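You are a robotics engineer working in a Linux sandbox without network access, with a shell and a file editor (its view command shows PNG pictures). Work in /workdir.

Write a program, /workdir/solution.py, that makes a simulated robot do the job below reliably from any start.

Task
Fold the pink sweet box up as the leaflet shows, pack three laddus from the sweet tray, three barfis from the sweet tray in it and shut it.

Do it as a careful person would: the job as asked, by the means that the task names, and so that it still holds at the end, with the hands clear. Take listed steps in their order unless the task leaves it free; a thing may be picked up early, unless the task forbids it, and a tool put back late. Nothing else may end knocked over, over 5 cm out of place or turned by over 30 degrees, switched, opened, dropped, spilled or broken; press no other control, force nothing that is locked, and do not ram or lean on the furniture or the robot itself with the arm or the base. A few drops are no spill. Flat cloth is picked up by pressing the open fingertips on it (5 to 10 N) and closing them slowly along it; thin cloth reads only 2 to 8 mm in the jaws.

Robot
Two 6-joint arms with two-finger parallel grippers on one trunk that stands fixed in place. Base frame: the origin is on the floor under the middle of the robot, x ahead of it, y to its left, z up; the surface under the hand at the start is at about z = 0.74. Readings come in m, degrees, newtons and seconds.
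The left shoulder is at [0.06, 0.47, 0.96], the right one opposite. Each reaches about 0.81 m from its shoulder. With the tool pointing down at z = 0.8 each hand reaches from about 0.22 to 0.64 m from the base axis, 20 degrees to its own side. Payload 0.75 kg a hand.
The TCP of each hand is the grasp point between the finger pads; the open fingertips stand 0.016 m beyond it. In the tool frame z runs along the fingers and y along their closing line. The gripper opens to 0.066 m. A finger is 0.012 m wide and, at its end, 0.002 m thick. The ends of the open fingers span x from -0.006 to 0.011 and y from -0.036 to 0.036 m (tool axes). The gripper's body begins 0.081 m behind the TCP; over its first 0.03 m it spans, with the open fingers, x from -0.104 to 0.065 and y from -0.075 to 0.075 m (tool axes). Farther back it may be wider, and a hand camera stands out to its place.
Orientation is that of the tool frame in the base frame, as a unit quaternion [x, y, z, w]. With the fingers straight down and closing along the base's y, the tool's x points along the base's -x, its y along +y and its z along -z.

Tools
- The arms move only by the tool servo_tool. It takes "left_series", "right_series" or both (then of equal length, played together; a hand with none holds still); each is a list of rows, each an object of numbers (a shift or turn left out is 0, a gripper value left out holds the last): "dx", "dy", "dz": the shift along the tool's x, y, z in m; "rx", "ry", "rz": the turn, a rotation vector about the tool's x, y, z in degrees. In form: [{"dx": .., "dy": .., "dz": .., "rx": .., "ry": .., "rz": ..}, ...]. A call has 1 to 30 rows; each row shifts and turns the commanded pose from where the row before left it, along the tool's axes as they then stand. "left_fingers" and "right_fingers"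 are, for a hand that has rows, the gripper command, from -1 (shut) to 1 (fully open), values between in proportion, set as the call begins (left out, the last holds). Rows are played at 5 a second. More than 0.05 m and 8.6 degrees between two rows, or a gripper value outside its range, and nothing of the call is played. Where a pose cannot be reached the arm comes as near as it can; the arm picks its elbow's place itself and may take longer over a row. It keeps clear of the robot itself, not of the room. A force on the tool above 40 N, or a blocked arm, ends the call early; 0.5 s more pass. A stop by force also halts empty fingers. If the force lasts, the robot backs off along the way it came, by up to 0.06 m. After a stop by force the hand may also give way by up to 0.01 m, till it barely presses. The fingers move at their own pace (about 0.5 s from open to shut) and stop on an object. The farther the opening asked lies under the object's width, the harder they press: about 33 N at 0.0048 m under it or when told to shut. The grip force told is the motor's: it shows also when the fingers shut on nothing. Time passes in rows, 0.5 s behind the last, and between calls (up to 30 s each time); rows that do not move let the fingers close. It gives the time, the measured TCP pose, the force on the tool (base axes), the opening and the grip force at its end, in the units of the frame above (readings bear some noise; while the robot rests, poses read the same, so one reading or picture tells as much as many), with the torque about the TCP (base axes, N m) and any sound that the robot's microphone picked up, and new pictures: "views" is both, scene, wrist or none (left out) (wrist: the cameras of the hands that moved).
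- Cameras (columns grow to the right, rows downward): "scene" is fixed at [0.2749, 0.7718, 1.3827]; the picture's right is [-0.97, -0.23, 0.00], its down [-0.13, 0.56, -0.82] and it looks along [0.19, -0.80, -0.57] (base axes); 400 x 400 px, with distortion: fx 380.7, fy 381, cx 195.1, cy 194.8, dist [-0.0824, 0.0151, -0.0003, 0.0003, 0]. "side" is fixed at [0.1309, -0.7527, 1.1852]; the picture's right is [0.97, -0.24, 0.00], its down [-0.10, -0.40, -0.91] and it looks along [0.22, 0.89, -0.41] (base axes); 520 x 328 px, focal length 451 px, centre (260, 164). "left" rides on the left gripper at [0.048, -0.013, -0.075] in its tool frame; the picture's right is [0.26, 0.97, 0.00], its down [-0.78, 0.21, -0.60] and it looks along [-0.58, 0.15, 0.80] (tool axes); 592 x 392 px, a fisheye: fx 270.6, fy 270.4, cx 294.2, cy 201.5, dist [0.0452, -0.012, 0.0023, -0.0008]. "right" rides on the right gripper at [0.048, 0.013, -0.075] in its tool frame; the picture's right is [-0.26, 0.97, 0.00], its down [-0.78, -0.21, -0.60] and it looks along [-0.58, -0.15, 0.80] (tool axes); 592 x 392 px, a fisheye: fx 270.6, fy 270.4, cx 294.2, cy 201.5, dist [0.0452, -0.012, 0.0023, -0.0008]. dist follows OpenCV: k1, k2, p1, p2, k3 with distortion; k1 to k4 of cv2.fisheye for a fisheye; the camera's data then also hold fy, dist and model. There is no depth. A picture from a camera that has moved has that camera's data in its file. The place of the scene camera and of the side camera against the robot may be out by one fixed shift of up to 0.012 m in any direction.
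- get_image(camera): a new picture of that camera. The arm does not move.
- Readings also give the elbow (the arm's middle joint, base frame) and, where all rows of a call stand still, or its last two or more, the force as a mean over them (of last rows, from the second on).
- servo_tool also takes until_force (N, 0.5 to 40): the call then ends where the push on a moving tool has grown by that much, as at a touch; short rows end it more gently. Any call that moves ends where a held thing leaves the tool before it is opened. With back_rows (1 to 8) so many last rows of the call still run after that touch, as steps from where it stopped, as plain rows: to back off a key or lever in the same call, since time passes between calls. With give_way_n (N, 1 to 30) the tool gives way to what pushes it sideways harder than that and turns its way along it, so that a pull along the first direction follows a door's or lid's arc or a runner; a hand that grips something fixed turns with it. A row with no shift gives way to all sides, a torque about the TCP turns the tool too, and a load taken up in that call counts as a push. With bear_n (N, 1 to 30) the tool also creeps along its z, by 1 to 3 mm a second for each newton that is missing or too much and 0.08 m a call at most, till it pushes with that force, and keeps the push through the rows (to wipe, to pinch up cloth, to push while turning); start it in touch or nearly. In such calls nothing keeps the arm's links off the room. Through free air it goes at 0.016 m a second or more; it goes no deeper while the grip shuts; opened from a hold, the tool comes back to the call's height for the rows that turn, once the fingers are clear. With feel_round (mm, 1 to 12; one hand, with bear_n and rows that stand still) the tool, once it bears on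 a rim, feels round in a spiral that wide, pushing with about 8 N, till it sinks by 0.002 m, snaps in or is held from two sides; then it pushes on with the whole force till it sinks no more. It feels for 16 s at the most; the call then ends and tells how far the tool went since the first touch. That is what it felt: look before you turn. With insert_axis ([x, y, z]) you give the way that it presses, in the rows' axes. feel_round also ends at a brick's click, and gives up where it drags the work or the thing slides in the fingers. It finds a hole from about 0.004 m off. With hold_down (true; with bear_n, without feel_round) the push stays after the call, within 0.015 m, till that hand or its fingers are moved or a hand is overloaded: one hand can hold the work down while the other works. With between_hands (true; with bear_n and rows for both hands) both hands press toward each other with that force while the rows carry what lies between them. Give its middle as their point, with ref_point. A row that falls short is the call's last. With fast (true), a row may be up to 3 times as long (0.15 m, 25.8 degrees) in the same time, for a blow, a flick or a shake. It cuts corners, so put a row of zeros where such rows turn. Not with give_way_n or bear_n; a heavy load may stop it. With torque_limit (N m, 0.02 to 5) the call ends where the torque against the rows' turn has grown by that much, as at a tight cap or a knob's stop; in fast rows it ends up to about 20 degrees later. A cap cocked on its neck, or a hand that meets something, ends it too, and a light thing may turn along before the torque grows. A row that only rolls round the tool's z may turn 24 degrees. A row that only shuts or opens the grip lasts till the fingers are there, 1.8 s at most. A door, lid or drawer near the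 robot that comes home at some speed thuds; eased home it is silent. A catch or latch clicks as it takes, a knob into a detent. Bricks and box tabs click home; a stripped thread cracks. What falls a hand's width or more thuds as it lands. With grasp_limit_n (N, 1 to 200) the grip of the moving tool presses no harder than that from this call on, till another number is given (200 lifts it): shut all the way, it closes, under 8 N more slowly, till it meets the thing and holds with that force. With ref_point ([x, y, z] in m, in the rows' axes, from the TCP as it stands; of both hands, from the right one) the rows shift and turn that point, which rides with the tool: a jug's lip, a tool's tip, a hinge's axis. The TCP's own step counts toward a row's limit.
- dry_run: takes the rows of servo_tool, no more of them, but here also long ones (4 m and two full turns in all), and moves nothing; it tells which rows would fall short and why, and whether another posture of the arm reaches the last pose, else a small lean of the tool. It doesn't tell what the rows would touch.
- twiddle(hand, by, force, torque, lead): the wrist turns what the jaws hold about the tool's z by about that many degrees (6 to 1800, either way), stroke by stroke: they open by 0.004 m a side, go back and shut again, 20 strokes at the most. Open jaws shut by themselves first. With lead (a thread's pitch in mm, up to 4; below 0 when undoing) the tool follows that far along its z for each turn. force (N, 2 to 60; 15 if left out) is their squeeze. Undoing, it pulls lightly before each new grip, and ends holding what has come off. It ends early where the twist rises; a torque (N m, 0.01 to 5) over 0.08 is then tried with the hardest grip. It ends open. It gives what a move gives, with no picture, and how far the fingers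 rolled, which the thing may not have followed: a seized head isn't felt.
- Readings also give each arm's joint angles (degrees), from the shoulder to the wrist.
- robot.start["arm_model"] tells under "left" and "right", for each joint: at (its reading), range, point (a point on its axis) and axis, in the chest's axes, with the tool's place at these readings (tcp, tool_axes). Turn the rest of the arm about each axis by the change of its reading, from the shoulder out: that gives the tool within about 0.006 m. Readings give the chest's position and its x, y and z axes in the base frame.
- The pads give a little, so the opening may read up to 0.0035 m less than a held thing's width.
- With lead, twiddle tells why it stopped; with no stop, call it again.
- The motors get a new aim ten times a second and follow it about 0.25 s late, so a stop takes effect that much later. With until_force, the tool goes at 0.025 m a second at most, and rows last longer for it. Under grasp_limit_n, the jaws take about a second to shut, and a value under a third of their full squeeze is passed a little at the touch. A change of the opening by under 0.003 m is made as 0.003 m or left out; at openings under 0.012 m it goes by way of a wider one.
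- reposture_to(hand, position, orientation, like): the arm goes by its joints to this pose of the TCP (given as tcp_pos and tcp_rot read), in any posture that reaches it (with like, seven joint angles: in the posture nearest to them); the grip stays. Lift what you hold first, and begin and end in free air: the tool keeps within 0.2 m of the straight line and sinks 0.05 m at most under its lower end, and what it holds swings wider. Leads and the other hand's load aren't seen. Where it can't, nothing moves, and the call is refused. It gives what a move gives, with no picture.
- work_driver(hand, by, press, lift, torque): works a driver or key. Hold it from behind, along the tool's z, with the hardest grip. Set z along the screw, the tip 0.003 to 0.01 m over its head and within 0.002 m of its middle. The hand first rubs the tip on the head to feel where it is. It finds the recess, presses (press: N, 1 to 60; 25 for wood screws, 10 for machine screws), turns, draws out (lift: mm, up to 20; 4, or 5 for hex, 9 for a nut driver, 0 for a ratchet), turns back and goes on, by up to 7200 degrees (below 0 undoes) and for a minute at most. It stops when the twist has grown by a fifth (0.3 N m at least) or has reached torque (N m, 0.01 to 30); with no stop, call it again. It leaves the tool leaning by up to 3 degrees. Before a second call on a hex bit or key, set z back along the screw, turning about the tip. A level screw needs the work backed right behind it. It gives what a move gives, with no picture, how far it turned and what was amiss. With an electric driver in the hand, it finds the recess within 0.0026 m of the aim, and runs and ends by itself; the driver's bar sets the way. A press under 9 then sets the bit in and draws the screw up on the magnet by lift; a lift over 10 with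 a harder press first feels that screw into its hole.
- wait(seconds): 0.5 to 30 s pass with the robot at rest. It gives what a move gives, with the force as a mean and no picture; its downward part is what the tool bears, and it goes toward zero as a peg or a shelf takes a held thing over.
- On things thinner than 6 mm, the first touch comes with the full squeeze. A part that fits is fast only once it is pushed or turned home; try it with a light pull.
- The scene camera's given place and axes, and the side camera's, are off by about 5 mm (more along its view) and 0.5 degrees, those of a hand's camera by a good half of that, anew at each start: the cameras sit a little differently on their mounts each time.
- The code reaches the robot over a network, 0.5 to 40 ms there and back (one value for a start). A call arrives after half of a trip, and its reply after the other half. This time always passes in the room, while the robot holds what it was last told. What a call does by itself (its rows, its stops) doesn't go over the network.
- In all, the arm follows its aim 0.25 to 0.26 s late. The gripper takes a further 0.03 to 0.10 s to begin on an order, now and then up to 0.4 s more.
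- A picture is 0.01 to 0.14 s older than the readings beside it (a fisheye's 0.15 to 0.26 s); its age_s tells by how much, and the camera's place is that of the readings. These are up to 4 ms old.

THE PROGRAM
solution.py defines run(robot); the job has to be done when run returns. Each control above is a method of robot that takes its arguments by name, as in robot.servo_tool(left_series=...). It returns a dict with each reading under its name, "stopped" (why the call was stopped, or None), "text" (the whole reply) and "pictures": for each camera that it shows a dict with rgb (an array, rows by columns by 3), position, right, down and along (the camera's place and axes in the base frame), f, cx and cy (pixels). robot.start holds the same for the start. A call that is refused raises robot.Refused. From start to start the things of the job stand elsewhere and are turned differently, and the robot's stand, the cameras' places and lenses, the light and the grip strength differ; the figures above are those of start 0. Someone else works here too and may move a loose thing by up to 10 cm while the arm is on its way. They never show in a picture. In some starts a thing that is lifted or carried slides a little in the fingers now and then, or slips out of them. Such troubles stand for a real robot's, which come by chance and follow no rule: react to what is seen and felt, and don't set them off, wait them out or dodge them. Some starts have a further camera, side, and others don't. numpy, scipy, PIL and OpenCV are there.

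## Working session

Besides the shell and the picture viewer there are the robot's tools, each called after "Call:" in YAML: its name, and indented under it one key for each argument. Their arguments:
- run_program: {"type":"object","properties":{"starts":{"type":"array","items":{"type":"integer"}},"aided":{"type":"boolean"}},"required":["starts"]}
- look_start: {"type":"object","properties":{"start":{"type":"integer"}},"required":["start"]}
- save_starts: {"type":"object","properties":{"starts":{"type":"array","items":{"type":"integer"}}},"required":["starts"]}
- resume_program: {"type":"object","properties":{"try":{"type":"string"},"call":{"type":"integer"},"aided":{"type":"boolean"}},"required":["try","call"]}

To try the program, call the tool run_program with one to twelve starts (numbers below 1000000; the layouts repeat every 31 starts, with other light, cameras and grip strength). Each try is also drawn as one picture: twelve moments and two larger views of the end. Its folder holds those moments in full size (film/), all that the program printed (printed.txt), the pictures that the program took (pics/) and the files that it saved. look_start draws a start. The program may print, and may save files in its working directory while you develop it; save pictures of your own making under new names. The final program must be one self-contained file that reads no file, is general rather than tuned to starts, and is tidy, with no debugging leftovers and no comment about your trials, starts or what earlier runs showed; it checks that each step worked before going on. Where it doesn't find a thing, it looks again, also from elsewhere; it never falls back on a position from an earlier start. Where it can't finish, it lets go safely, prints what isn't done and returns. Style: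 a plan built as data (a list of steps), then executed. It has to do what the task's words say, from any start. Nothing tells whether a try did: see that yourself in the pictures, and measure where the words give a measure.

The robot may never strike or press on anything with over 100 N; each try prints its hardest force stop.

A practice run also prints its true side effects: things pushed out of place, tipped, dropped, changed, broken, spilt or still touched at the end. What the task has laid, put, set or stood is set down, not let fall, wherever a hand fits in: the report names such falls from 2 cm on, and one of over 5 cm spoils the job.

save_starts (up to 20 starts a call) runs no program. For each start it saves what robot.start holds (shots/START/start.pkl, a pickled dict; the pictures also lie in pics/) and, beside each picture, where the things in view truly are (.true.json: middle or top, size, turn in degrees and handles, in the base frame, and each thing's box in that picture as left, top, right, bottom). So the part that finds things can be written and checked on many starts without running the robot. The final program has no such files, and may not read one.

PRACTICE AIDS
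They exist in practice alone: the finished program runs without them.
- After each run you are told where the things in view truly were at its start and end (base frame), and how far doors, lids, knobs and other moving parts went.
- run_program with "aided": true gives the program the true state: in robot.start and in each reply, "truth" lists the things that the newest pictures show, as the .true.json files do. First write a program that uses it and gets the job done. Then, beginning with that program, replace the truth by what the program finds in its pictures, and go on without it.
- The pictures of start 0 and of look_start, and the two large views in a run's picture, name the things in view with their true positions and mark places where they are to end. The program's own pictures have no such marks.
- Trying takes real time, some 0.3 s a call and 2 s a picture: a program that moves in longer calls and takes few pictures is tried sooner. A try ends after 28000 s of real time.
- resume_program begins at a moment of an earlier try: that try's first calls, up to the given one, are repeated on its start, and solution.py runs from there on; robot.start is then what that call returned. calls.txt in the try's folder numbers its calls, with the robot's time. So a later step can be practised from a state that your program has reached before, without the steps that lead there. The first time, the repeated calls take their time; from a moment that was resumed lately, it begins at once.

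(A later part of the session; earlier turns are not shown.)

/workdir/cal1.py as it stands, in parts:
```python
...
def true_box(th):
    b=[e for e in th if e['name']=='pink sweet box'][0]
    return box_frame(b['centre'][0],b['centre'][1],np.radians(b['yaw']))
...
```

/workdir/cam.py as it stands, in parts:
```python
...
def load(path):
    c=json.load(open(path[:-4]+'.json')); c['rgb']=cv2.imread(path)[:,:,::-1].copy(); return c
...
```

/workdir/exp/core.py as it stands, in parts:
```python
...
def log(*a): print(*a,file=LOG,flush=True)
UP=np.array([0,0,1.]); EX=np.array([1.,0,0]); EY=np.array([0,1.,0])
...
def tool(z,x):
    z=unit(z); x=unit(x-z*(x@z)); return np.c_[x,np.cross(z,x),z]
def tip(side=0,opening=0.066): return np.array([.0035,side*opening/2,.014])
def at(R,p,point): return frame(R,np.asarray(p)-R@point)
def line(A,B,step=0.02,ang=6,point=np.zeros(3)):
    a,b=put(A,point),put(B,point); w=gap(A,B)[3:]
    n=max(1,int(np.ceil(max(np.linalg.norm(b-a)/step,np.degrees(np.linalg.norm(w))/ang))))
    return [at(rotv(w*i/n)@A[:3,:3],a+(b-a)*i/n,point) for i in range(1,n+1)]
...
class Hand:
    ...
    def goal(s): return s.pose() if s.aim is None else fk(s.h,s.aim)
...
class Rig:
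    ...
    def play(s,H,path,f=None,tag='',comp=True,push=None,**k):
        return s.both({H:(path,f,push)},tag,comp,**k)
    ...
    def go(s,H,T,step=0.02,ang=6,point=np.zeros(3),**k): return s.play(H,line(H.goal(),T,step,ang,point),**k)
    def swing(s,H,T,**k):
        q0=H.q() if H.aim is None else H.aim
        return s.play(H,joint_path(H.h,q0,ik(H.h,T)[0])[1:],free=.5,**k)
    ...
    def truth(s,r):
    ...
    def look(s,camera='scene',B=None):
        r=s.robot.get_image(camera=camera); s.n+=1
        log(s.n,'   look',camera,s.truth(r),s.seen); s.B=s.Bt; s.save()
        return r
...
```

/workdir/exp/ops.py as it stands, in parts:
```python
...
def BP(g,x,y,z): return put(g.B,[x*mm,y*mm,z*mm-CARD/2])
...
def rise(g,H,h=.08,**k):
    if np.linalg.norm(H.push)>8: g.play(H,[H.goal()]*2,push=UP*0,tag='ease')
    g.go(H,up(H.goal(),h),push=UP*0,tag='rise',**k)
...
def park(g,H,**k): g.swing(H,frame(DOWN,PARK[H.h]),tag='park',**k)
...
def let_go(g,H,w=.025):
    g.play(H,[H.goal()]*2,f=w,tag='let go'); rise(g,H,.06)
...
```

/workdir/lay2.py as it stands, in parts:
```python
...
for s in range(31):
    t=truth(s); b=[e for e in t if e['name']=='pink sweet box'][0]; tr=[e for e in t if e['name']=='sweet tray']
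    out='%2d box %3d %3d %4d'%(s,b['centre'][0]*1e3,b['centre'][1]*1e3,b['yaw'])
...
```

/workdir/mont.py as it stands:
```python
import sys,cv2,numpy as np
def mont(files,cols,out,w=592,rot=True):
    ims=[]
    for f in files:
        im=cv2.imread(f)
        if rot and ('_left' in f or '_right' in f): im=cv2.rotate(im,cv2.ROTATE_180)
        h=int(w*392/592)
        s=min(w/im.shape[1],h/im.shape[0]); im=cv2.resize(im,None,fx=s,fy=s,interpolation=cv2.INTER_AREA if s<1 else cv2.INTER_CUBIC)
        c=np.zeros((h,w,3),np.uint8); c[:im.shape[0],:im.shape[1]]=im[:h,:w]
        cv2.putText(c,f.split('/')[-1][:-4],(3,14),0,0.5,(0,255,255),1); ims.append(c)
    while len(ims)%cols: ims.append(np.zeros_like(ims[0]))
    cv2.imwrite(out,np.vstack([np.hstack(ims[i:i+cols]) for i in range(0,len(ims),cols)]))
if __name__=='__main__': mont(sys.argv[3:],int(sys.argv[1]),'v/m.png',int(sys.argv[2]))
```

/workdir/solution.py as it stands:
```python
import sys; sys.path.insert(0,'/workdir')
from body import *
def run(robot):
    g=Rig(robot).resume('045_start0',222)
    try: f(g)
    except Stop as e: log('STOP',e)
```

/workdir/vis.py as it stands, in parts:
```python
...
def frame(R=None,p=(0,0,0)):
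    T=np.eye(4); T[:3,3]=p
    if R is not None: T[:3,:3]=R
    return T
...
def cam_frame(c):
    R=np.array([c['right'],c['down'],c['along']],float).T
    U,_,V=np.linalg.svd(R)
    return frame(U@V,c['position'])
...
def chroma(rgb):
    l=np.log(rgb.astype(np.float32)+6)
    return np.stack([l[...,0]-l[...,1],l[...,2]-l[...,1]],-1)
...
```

View /workdir/v/m.png

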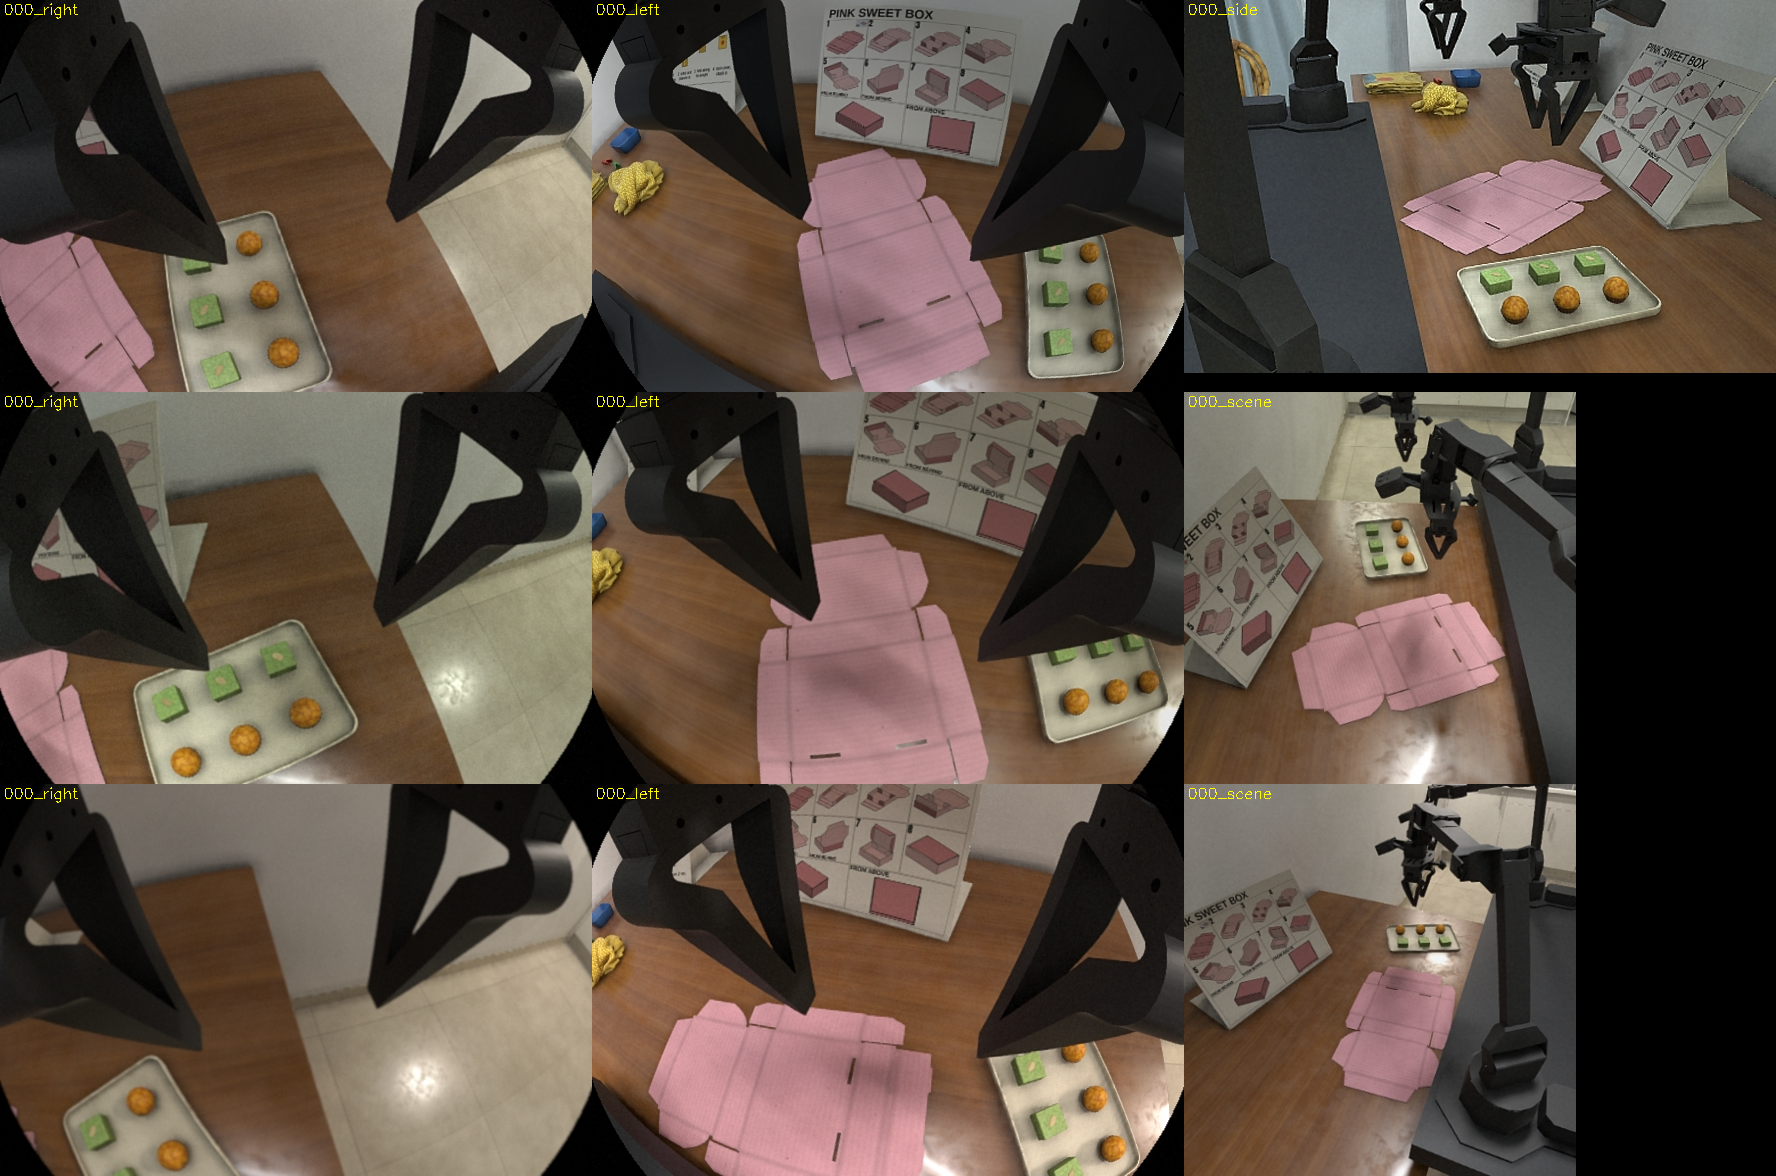

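```bash
cd /workdir; cp body.py exp/body_048.py; cat > body.py <<'E'
from ops import *
def things(r,n): return [e for e in r.get('truth',[]) if e['name']==n]
def show(g,r):
    log('    ',[(e['name'][0],*np.round(put(inv(g.Bt),e['centre'])*1e3).astype(int).tolist(),e['tilt']) for n in('laddu','barfi') for e in things(r,n)])
def grasp_axes(yaw,lean):
    x=np.array([-np.sin(yaw),np.cos(yaw),0]); return tool(x*np.tan(rad(lean))-UP,x)
def f(g):
    L,R=g.L,g.R; R.point=tp=tip(0,0)
    g.swing(R,frame(DOWN,(.42,-.19,.92)),f=.066); r=g.look('right'); S={n:things(r,n) for n in('laddu','barfi')}; show(g,r)
    yb=np.arctan2(g.B[1,0],g.B[0,0])
    for n,y in(('laddu',30),('barfi',-14)):
        for e,x in list(zip(S[n],(-49,49,0))):
            yaw=yb if n=='laddu' else rad((e['yaw']+45)%90-45); Rl=grasp_axes(yaw,18); zt=.7535 if n=='laddu' else .7485
            c=np.array(e['centre']); p=c+Rl[:,2]*(c[2]-zt)/-Rl[2,2]
            g.swing(R,at(Rl,p+UP*.06,tp),f=.056,tag='over')
            g.go(R,at(Rl,p,tp),step=.012,tag='down',free=.5)
            g.play(R,[R.goal()]*6,f=0,grasp_limit_n=3,tag='grip')
            g.go(R,at(Rl,p+UP*.075,tp),tag='lift',views='wrist'); show(g,g.r)
            K=p-np.r_[c[:2],.744]; Rb=grasp_axes(yb,18); q=BP(g,x,y,2.8)+Rb@Rl.T@K
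            g.go(R,at(Rb,q+UP*.07,tp),tag='carry',free=.5,views='wrist')
            g.go(R,at(Rb,q,tp),step=.01,tag='set',views='wrist'); show(g,g.r)
            g.play(R,[R.goal()]*3,f=.043,tag='open'); rise(g,R,.075,views='wrist'); show(g,g.r)
    g.look('side')
    g.swing(R,frame(DOWN,(.40,-.19,.90)),f=.03); r=g.look('right'); t=things(r,'sweet tray')[0]; log(t)
    T=frame(rz(rad(t['yaw'])),(*t['centre'][:2],TABLE)); Rl=tool(-UP,-EX)
    p=put(T,[-.082,0,.006]); Rl=rz(rad(t['yaw']-90))@Rl
    g.swing(R,at(Rl,p+UP*.04,tp),tag='over'); g.go(R,at(Rl,p,tp),step=.01,tag='down',free=.5,views='wrist')
    g.play(R,[R.goal()]*5,f=0,grasp_limit_n=200,tag='grip',views='wrist'); K=inv(T)@R.goal()
    for T2 in(frame(rz(rad(60)),(.42,-.19,TABLE)),frame(rz(rad(120)),(.42,-.15,TABLE)),T):
        g.play(R,[A@K for A in line(T,T2,.008,2.5)],tag='tray',views='both'); T=T2; log(things(g.r,'sweet tray'))
    let_go(g,R); park(g,R)
E
./go 048_start0 242; cat solution.py
```

```text
import sys; sys.path.insert(0,'/workdir')
from body import *
def run(robot):
    g=Rig(robot).resume('048_start0',242)
    try: f(g)
    except Stop as e: log('STOP',e)
```

Call:
resume_program:
  try: "048_start0"
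  call: 242
  aided: true

```text
start 0: the program ran to its end; ended at 644 s after 62 calls; force stops 0; side effects: none; picture: runs/049_start0/film.png
truly, at the start (base frame, m): pink sweet box middle [0.381, 0.105, 0.741], turned -58.0 degrees; laddu middle [0.314, -0.228, 0.76], turned -97.0 degrees; pink sweet box inside top [0.383, 0.106, 0.743], turned -58.0 degrees; laddu middle [0.464, -0.22, 0.76], turned -177.0 degrees; laddu middle [0.389, -0.224, 0.76], turned -137.0 degrees; barfi middle [0.46, -0.144, 0.754], turned 89.0 degrees; barfi middle [0.385, -0.148, 0.754], turned 94.0 degrees; barfi middle [0.31, -0.152, 0.754], turned 99.0 degrees; sweet tray middle [0.387, -0.186, 0.747], turned 93.0 degrees; pink sweet box front wall middle [0.304, 0.056, 0.741], turned to -0.0 degrees (shut 90.0, open 0.0); pink sweet box wall top middle [0.282, 0.043, 0.741], turned to -0.0 degrees (shut 90.0, open 0.0); pink sweet box inner wall middle [0.26, 0.029, 0.741], turned to 0.0 degrees (shut 90.0, open 0.0); pink sweet box left front ear middle [0.241, 0.152, 0.741], turned to -0.0 degrees (shut 90.0, open 0.0); pink sweet box left side middle [0.321, 0.202, 0.741], turned to 0.0 degrees (shut 90.0, open 0.0); pink sweet box right front ear middle [0.362, -0.041, 0.741], turned to -0.0 degrees (shut 90.0, open 0.0); pink sweet box right side middle [0.442, 0.008, 0.741], turned to 0.0 degrees (shut 90.0, open 0.0)
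truly, at the end (base frame, m): pink sweet box middle [0.339, 0.047, 0.741], turned 6.0 degrees; laddu middle [0.285, 0.074, 0.759], turned -98.0 degrees; pink sweet box inside top [0.338, 0.048, 0.743], turned 6.0 degrees; laddu middle [0.383, 0.083, 0.759], turned -177.0 degrees; laddu middle [0.338, 0.077, 0.759], turned -136.0 degrees; barfi middle [0.289, 0.028, 0.753], turned 96.0 degrees; barfi middle [0.388, 0.042, 0.753], turned 96.0 degrees; barfi middle [0.339, 0.037, 0.753], turned 96.0 degrees; pink sweet box lid flap middle [0.327, 0.16, 0.908], turned to 55.1 degrees (shut 90.0, open 0.0); pink sweet box lid middle [0.327, 0.162, 0.833], turned to 41.0 degrees (shut 90.0, open 0.0); sweet tray middle [0.386, -0.185, 0.747], turned 93.0 degrees; pink sweet box right lid wing middle [0.411, 0.155, 0.838], turned to 103.4 degrees (shut 90.0, open 0.0); pink sweet box left lid wing middle [0.246, 0.138, 0.838], turned to 103.4 degrees (shut 90.0, open 0.0); pink sweet box wall top middle [0.345, -0.019, 0.787], turned to 77.9 degrees (shut 90.0, open 0.0); pink sweet box front wall middle [0.346, -0.022, 0.764], turned to 89.5 degrees (shut 90.0, open 0.0); pink sweet box back wall middle [0.33, 0.133, 0.756], turned to 38.6 degrees (shut 90.0, open 0.0)
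truly, parts that move: pink sweet box front wall turns from 90 (shut) to 0 (open) degrees: -0 at the start, -0 to 89.6 on the way, 89.5 at the end; pink sweet box wall top turns from 90 (shut) to 0 (open) degrees: -0 at the start, -0 to 78.1 on the way, 77.9 at the end; pink sweet box inner wall turns from 90 (shut) to 0 (open) degrees: 0 at the start, 0 to 102.3 on the way, 101 at the end; pink sweet box left front ear turns from 90 (shut) to 0 (open) degrees: -0 at the start, -0 to 89.6 on the way, 89.6 at the end; pink sweet box left side turns from 90 (shut) to 0 (open) degrees: 0 at the start, 0 to 88.6 on the way, 88.6 at the end; pink sweet box right front ear turns from 90 (shut) to 0 (open) degrees: -0 at the start, -0 to 89.6 on the way, 89.6 at the end; pink sweet box right side turns from 90 (shut) to 0 (open) degrees: 0 at the start, 0 to 88.6 on the way, 88.6 at the end; pink sweet box left lid wing turns from 90 (shut) to 0 (open) degrees: 172 at the start, 103.4 to 172 on the way, 103.4 at the end
```

```bash
cd /workdir; cut -c1-190 runs/049_start0/log.txt | head -120; ls runs/049_start0/pics | tr '\n' ' ' | sed 's/[0-9]*_[a-z]*.json//g'
```

```text
resumed 242 527.6 527.7 [ 0.  -0.1  0.  -0.2  0.1 -0.2]
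243 r  e1.5,-1.1,-1.7|0.4 F-2,-2,-0 o65.5 0.0 337,49,742,6 tuck=55 wingR=103 wingL=103 back=39 
244    look right 337,49,742,6  ['tuck', 'lid', 'wingR', 'wingL', 'top', 'front', 'inner', 'back']
     [('l', -52, -273, 19, 0), ('l', 98, -281, 19, 0), ('l', 23, -277, 19, 0), ('b', 102, -205, 13, 0), ('b', 27, -201, 13, 0), ('b', -48, -197, 13, 0)]
245 r over e1.5,1.7,1.0|0.3 F2,2,-1 o55.5 0.1 337,49,742,6  
246 r down e-0.7,0.5,-2.2|0.5 F-0,0,1 o55.5 0.1 337,49,742,6  
247 r grip e-1.1,-2.1,-3.4|0.4 F0,-0,-0 o34.0 1.2 337,49,742,6  
248 r lift e1.9,-1.1,1.3|0.7 F-0,0,-1 o33.7 3.4 337,49,742,6  
     [('l', -51, -271, 99, 0), ('l', 98, -281, 19, 0), ('l', 23, -277, 19, 0), ('b', 102, -205, 13, 0), ('b', 27, -201, 13, 0), ('b', -48, -197, 13, 0)]
249 r carry e0.7,-1.2,1.2|0.7 F-2,-4,0 o33.7 3.3 337,49,742,6  
250 r set e-0.8,0.3,0.9|0.1 F-0,-1,1 o33.7 3.8 337,49,742,6  
     [('l', -50, 32, 23, 0), ('l', 98, -281, 19, 0), ('l', 23, -277, 19, 0), ('b', 102, -205, 13, 0), ('b', 27, -201, 13, 0), ('b', -48, -197, 13, 0)]
251 r open e-0.9,0.3,-0.2|0.2 F1,1,0 o43.3 0.2 336,49,741,6  
252 r rise e1.5,-0.2,-1.2|0.5 F0,-0,-3 o43.7 0.2 336,49,741,6  
     [('l', -50, 32, 18, 0), ('l', 99, -281, 19, 0), ('l', 24, -277, 19, 0), ('b', 103, -205, 13, 0), ('b', 28, -201, 13, 0), ('b', -47, -197, 13, 0)]
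253 r over e1.8,-0.5,1.0|0.2 F3,2,-1 o55.5 0.2 336,49,741,6  
254 r down e0.1,-0.1,0.6|0.3 F0,-0,0 o55.5 0.0 336,49,741,6  
255 r grip e0.8,0.6,-0.3|0.3 F0,-0,2 o34.4 3.4 336,49,741,6  
256 r lift e1.4,-0.2,-0.9|0.2 F0,0,-2 o34.4 3.5 336,49,741,6  
     [('l', -50, 32, 18, 0), ('l', 100, -282, 94, 0), ('l', 24, -277, 19, 0), ('b', 103, -205, 13, 0), ('b', 28, -201, 13, 0), ('b', -47, -197, 13, 0)]
257 r carry e-2.7,0.2,1.8|0.7 F-4,-4,0 o34.4 3.1 336,49,741,6  
258 r set e-2.0,1.3,0.7|0.4 F-0,-2,0 o34.4 2.3 336,49,741,6  
     [('l', -50, 32, 18, 0), ('l', 48, 30, 19, 0), ('l', 24, -277, 19, 0), ('b', 103, -205, 13, 0), ('b', 28, -201, 13, 0), ('b', -47, -197, 13, 0)]
259 r open e-1.2,2.7,1.0|0.5 F0,1,2 o43.3 0.1 336,49,741,6  
260 r rise e-1.2,0.5,-4.3|0.2 F-0,1,-1 o43.3 0.0 336,49,741,6  
     [('l', -50, 32, 18, 0), ('l', 49, 31, 18, 0), ('l', 24, -277, 19, 0), ('b', 103, -205, 13, 0), ('b', 28, -201, 13, 0), ('b', -47, -197, 13, 0)]
261 r over e3.9,3.5,0.4|0.3 F2,1,-1 o56.2 0.1 336,49,741,6  
262 r down e1.3,1.5,-1.4|0.5 F0,2,1 o56.2 0.1 336,49,741,6  
263 r grip e-0.1,-0.9,-3.0|0.5 F-1,-0,1 o33.7 5.2 336,49,741,6  
264 r lift e1.2,-0.6,-0.2|0.1 F-0,0,-2 o34.0 4.1 336,49,741,6  
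     [('l', -50, 32, 18, 0), ('l', 49, 31, 18, 0), ('l', 24, -277, 97, 1), ('b', 103, -205, 13, 0), ('b', 28, -201, 13, 0), ('b', -47, -197, 13, 0)]
265 r carry e-0.0,-1.8,1.3|0.4 F-2,-4,0 o34.0 4.0 336,49,741,6  
266 r set e1.0,-0.7,0.4|0.4 F-2,-2,1 o34.0 3.5 336,49,741,6  
     [('l', -50, 32, 18, 0), ('l', 49, 31, 18, 0), ('l', 2, 30, 21, 1), ('b', 103, -205, 13, 0), ('b', 28, -201, 13, 0), ('b', -47, -197, 13, 0)]
267 r open e0.3,-0.7,-1.3|0.7 F-2,-3,0 o42.9 0.1 336,49,741,6  
268 r rise e1.0,-0.4,-2.3|0.6 F-1,0,-2 o42.9 0.0 336,49,741,6  
     [('l', -50, 32, 18, 0), ('l', 49, 31, 18, 0), ('l', 2, 29, 18, 0), ('b', 103, -205, 13, 0), ('b', 28, -201, 13, 0), ('b', -47, -197, 13, 0)]
269 r over e2.3,-0.4,0.4|0.2 F4,3,-0 o55.9 0.1 336,49,741,6  
270 r down e-0.3,-1.7,-1.6|0.4 F-1,-0,2 o55.9 0.1 336,49,741,6  
271 r grip e0.9,-0.6,-1.4|0.1 F-1,-1,0 o35.2 3.2 336,49,741,6  
272 r lift e1.2,-1.1,-1.4|0.2 F-0,-0,-2 o35.2 3.7 336,49,741,6  
     [('l', -50, 32, 18, 0), ('l', 49, 31, 18, 0), ('l', 2, 29, 18, 0), ('b', 103, -205, 88, 0), ('b', 28, -201, 13, 0), ('b', -47, -197, 13, 0)]
273 r carry e-1.8,-0.4,0.2|0.4 F-2,-2,0 o35.2 3.4 336,49,741,6  
274 r set e-2.2,0.2,-0.4|0.6 F-2,-3,4 o35.2 3.0 336,49,741,6  
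     [('l', -50, 32, 18, 0), ('l', 49, 31, 18, 0), ('l', 2, 29, 18, 0), ('b', -51, -15, 12, 0), ('b', 28, -201, 13, 0), ('b', -47, -197, 13, 0)]
275 r open e-1.0,0.9,-0.4|0.3 F0,-1,1 o42.9 0.0 334,47,741,5  
276 r rise e-0.9,0.8,-0.6|0.3 F-0,-0,-2 o42.9 0.0 334,47,741,5  
     [('l', -49, 33, 18, 0), ('l', 49, 32, 18, 0), ('l', 3, 30, 18, 0), ('b', -49, -14, 12, 0), ('b', 34, -199, 13, 0), ('b', -41, -196, 13, 0)]
277 r over e2.2,1.3,1.0|0.3 F2,2,-1 o55.9 0.0 334,47,741,5  
278 r down e-1.3,0.7,-0.6|0.6 F-1,-1,1 o55.9 0.1 334,47,741,5  
279 r grip e1.2,0.8,-1.3|0.3 F-0,-0,-0 o35.2 3.6 334,47,741,5  
280 r lift e1.2,-0.3,-1.0|0.3 F0,0,-2 o35.2 3.5 334,47,741,5  
     [('l', -49, 33, 18, 0), ('l', 49, 32, 18, 0), ('l', 3, 30, 18, 0), ('b', -49, -14, 12, 0), ('b', 34, -200, 88, 0), ('b', -41, -196, 13, 0)]
281 r carry e-0.8,-0.6,1.8|0.6 F-3,-4,-0 o35.2 4.5 334,47,741,5  
282 r set e-0.8,3.3,2.6|0.7 F-3,-2,2 o34.8 3.5 334,47,741,5  
     [('l', -49, 32, 18, 0), ('l', 49, 32, 18, 0), ('l', 4, 30, 18, 0), ('b', -49, -15, 12, 0), ('b', 51, -9, 16, 1), ('b', -41, -196, 13, 0)]
283 r open e-2.2,1.8,-0.8|0.4 F-3,-3,1 o42.9 0.1 338,46,741,6  
284 r rise e-1.2,0.8,-2.5|0.4 F-0,-0,-1 o42.9 0.1 338,46,741,6  
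     [('l', -50, 33, 18, 0), ('l', 49, 32, 18, 0), ('l', 3, 30, 18, 0), ('b', -51, -13, 12, 0), ('b', 48, -9, 12, 0), ('b', -49, -194, 13, 0)]
285 r over e2.1,2.5,-0.1|0.4 F1,2,0 o55.9 0.2 338,46,741,6  
286 r down e0.5,0.8,-2.0|0.4 F-1,0,1 o55.9 0.1 338,46,741,6  
287 r grip e1.0,1.0,-1.9|0.2 F0,1,1 o35.9 1.7 338,46,741,6  
288 r lift e1.3,-0.4,-0.1|0.3 F0,-0,-2 o34.8 4.1 338,46,741,6  
     [('l', -50, 33, 18, 0), ('l', 49, 32, 18, 0), ('l', 3, 30, 18, 0), ('b', -51, -13, 12, 0), ('b', 48, -9, 12, 0), ('b', -49, -195, 89, 0)]
289 r carry e1.0,-0.7,1.0|0.5 F-2,-2,-1 o34.8 4.2 338,46,741,6  
290 r set e0.9,2.2,3.5|0.7 F0,0,2 o34.8 4.0 338,46,741,6  
     [('l', -50, 33, 18, 0), ('l', 49, 32, 18, 0), ('l', 3, 30, 18, 0), ('b', -51, -13, 12, 0), ('b', 48, -9, 12, 0), ('b', 0, -9, 17, 1)]
291 r open e-0.0,2.1,2.4|0.7 F0,-0,-0 o42.9 0.0 339,47,741,6  
292 r rise e-0.4,0.3,-1.7|0.2 F0,1,-2 o42.9 0.1 339,47,741,6  
     [('l', -51, 32, 18, 0), ('l', 48, 31, 18, 0), ('l', 2, 30, 18, 0), ('b', -52, -14, 12, 0), ('b', 48, -10, 12, 0), ('b', -1, -10, 12, 0)]
293    look side 339,47,741,6  ['top', 'inner', 'front', 'sideL', 'sideR', 'bearL', 'bearR', 'back']
294 r  e0.4,1.6,0.7|0.6 F3,2,-1 o31.4 0.1 339,47,741,6  
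295    look right 339,47,741,6  ['tuck', 'lid', 'top', 'wingR', 'front', 'inner', 'wingL', 'back']
{'name': 'sweet tray', 'centre': [0.386, -0.186, 0.747], 'size': [0.17, 0.25, 0.014], 'yaw': 93.0, 'tilt': 0, 'foot_top_z': [0.74, 0.754]}
296 r over e1.1,-0.5,0.6|0.3 F0,-0,1 o31.4 0.1 339,47,741,6  
297 r down e0.4,-0.7,-0.8|0.4 F1,0,1 o31.4 0.1 339,47,741,6  
298 r grip e0.5,-0.9,-1.0|0.4 F0,0,5 o2.6 32.8 339,47,741,6  
299 r tray e0.2,0.1,-0.4|0.4 F2,1,-3 o2.6 33.1 339,47,741,6  
[{'name': 'sweet tray', 'centre': [0.421, -0.189, 0.747], 'size': [0.17, 0.25, 0.014], 'yaw': 60.0, 'tilt': 0, 'foot_top_z': [0.74, 0.754]}]
300 r tray e1.3,-2.7,0.5|0.6 F-2,-2,-1 o2.6 32.9 339,47,741,6  
[{'name': 'sweet tray', 'centre': [0.422, -0.149, 0.748], 'size': [0.17, 0.25, 0.014], 'yaw': 119.0, 'tilt': 1, 'foot_top_z': [0.74, 0.756]}]
301 r tray e0.2,-0.4,-0.5|0.2 F2,2,-2 o2.6 32.4 339,47,741,6  
[{'name': 'sweet tray', 'centre': [0.386, -0.185, 0.747], 'size': [0.17, 0.25, 0.014], 'yaw': 93.0, 'tilt': 0, 'foot_top_z': [0.74, 0.754]}]
302 r let go e0.2,-0.3,-0.3|0.3 F-1,-0,-2 o25.5 0.0 339,47,741,6  
303 r rise e1.0,-0.0,0.1|0.3 F-1,0,-2 o25.5 0.2 339,47,741,6  
304 r park e-0.9,-1.8,0.4|0.3 F0,0,-2 o25.5 0.0 339,47,741,6  
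 293_side.png  295_right.png  299_right.png  300_right.png  302_right.png  304_right.png  308_right.png  309_right.png  310_right.png  312_right.png  316_right.png  318_right.png  319_right.png  321_right.png  325_right.png  326_right.png  327_right.png  329_right.png  333_right.png  335_right.png  336_right.png  338_right.png  342_right.png  343_right.png  344_right.png  346_right.png  347_side.png  349_right.png  351_right.png  352_right.png  353_right.png  353_scene.png  354_right.png  354_scene.png  355_right.png  355_scene.png 
```

```bash
cd /workdir; cd runs/049_start0/pics; python /workdir/mont.py 3 520 295_right.png 299_right.png 300_right.png 327_right.png 346_right.png 347_side.png 349_right.png 351_right.png 353_scene.png 2>&1 || true; cd /workdir; python mont.py 3 520 runs/049_start0/pics/{295_right,299_right,300_right,327_right,346_right,347_side,349_right,351_right,353_scene}.png
```

```text
(no output)
```

View /workdir/v/m.png

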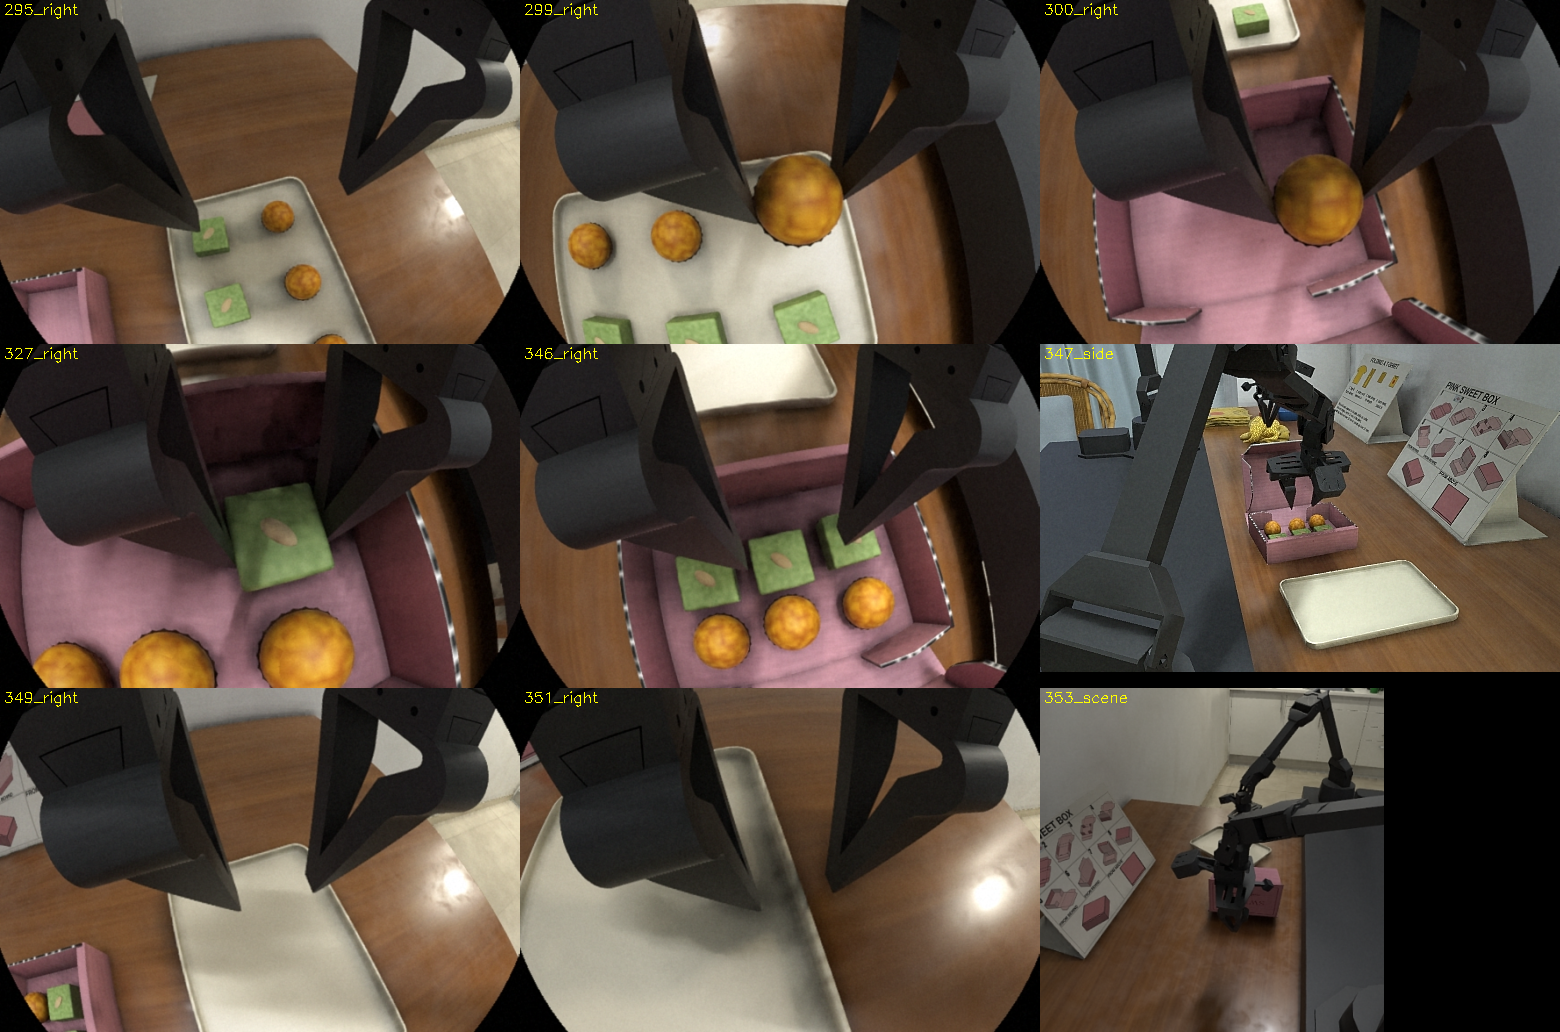

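```bash
cd /workdir; mkdir -p old2; cat > st1.py <<'E'
from vis import *
import cam; from tr import *; from cal1 import true_box,fit_cam
np.set_printoptions(suppress=True,precision=2,linewidth=200)
import collections; acc=collections.defaultdict(list)
for s in range(31):
    B=true_box(truth(s)); th=truth(s)
    for n in('left','right','scene','side'):
        c=cam.load(f'shots/{s}/pics/000_{n}.png'); C=cam_frame(c)
        im=cv2.GaussianBlur(c['rgb'].astype(np.float32),(0,0),1); ch=chroma(im); S=im.sum(-1); m=ch.sum(-1)
        card=(m>.16)&(S>250)&(ch[...,0]>.1); card=cv2.erode(card.astype(np.uint8),np.ones((7,7)))>0
        wood=(ch[...,0]>.15)&(ch[...,1]<-.15)&(ch[...,1]>-.8)&(S>90); wood=cv2.erode(wood.astype(np.uint8),np.ones((7,7)))>0
        if card.sum()>500: acc[n,'card'].append(np.r_[np.median(ch[card],0),np.percentile(m[card],[2,50]),np.median(S[card])])
        if wood.sum()>500: acc[n,'wood'].append(np.r_[np.median(ch[wood],0),np.percentile(m[wood],[50,98]),np.median(S[wood])])
        if n in('left','right'):
            f=(S<200)&(S>40); f[:300]=0; f[:,:150]=0; f[:,450:]=0;f&=np.abs(ch).max(-1)<.25
            acc[n,'fing'].append(np.r_[np.median(ch[f],0),np.percentile(m[f],[50,98]),np.median(S[f])])
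for k,v in acc.items():
    v=np.array(v); print(k,len(v),'min',v.min(0),'med',np.median(v,0),'max',v.max(0))
E
python st1.py; cat fin1.py fin2.py | head -50
```

```text
('left', 'card') 31 min [  0.16  -0.     0.17   0.23 405.59] med [  0.27   0.04   0.28   0.32 518.67] max [  0.37   0.13   0.34   0.37 684.13]
('left', 'wood') 31 min [  0.21  -0.41  -0.07   0.   214.78] med [  0.31  -0.34  -0.03   0.03 294.81] max [  0.41  -0.26   0.     0.09 468.22]
('left', 'fing') 31 min [-0.13 -0.12 -0.08 -0.02 51.7 ] med [ 0.02 -0.06 -0.03  0.05 71.66] max [  0.14   0.05   0.03   0.15 108.92]
('right', 'card') 29 min [  0.2   -0.06   0.26   0.28 371.37] med [  0.28   0.05   0.31   0.33 488.69] max [  0.42   0.12   0.36   0.38 611.43]
('right', 'wood') 31 min [  0.21  -0.43  -0.14  -0.03 165.16] med [  0.32  -0.38  -0.06   0.05 206.41] max [  0.4   -0.23   0.01   0.1  374.02]
('right', 'fing') 31 min [-0.06 -0.22 -0.09  0.01 50.93] med [ 0.05 -0.06 -0.02  0.08 65.24] max [  0.2    0.01   0.08   0.17 103.57]
('scene', 'card') 31 min [  0.22  -0.03   0.25   0.27 366.01] med [  0.28   0.05   0.3    0.33 471.15] max [  0.36   0.11   0.34   0.37 601.58]
('scene', 'wood') 31 min [  0.26  -0.42  -0.07   0.   184.13] med [  0.31  -0.35  -0.03   0.05 253.51] max [  0.39  -0.27   0.02   0.08 313.17]
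('side', 'card') 31 min [  0.18   0.     0.18   0.27 378.38] med [  0.28   0.04   0.31   0.33 450.24] max [  0.37   0.1    0.38   0.41 651.67]
('side', 'wood') 31 min [  0.22  -0.58  -0.09  -0.01 150.8 ] med [  0.31  -0.34  -0.03   0.04 237.16] max [  0.42  -0.26   0.03   0.12 361.1 ]
from kin import *
import cam,pickle
from cal2 import *
np.set_printoptions(suppress=True,precision=2,linewidth=200)
mounts={('0','left'):([0,.31,.2],[-.62,-1.25,-2.5]),('0','right'):([-.1,-.04,-.04],[5.4,-1.16,-.45]),('9','left'):([.08,.1,.08],[-.12,-.88,4.64]),('9','right'):([0,-.09,-.09],[2.35,-.57,2.34])}
ims=[]
for (s,h),(w,t) in mounts.items():
    B,r0,data=pickle.load(open(f'runs/005_start{s}/data.pkl','rb'))
    es=[e for e in data if e['h']==h]; c=es[0]['pic']
    M=inv(tcp(es[0]['r'],h))@cam_frame(c)@frame(rotv(np.radians(w)),np.array(t)/1e3)
    im=np.percentile(np.array([e['pic']['rgb'] for e in es]),75,axis=0).astype(np.uint8)
    k=6; big=cv2.resize(np.clip(im*1.6,0,255).astype(np.uint8),None,fx=k,fy=k,interpolation=cv2.INTER_CUBIC); row=[]
    for y in(-1,1):
        P=np.array([[x,y*yy,0.016] for x in(-.006,0,.006) for yy in(.033,.036)])
        uv=(pixels(c,put(inv(M),P))+.5)*k-.5
        for u in uv: cv2.circle(big,tuple(np.int32(u)),3,(255,255,0),-1)
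        u=np.int32(uv.mean(0)); row.append(big[u[1]-170:u[1]+170,u[0]-170:u[0]+170])
    ims.append(np.vstack(row))
cam.save('v/a.png',np.hstack(ims))
from kin import *
import cam,pickle
off={'left':np.radians([-1.82,.68,-.6,4.53,.38,.38]),'right':np.radians([.53,.34,-.03,-2.1,-.26,2.66])}
H=pickle.load(open('runs/004_start0/hist.pkl','rb'))
ims=[]
for name,i,plane,val in(('009',4,'yz',0.0),('007',3,'yz',0.0),('012',5,'xz',0.0)):
    r=H[i][3]; c=cam.load(f'runs/004_start0/pics/{name}_right.png')
    T={h:fk(h,ik(h,tcp(r,h),joints(r,h))[0]+off[h]) for h in SIGN}
    M=inv(tcp(r,'right'))@cam_frame(c)@frame(None,[.0054,-.0012,-.0005])
    a,z=np.meshgrid(np.arange(-.13,.13,.0004),np.arange(-.2,.03,.0004))
    P=np.stack([a*0+val,a,z] if plane=='yz' else [a,a*0+val,z],-1)
    X=inv(T['right']@M)@T['left']; print(inv(X)[:3,3])
    im=sample(np.clip(c['rgb']*2.0,0,255).astype(np.uint8),pixels(c,put(X,P))).copy()
    for zz in range(-200,30,20):
        y=int((zz/1e3+.2)/.0004); cv2.line(im,(0,y),(650,y),(0,200,255),1); cv2.putText(im,str(zz),(0,y),0,.4,(255,255,0))
    for aa in range(-120,130,20):
        x=int((aa/1e3+.13)/.0004); cv2.line(im,(x,0),(x,600),(0,200,255),1); cv2.putText(im,str(aa),(x,570),0,.4,(255,255,0))
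    ims.append(im)
cam.save('v/a.png',np.hstack(ims))
```

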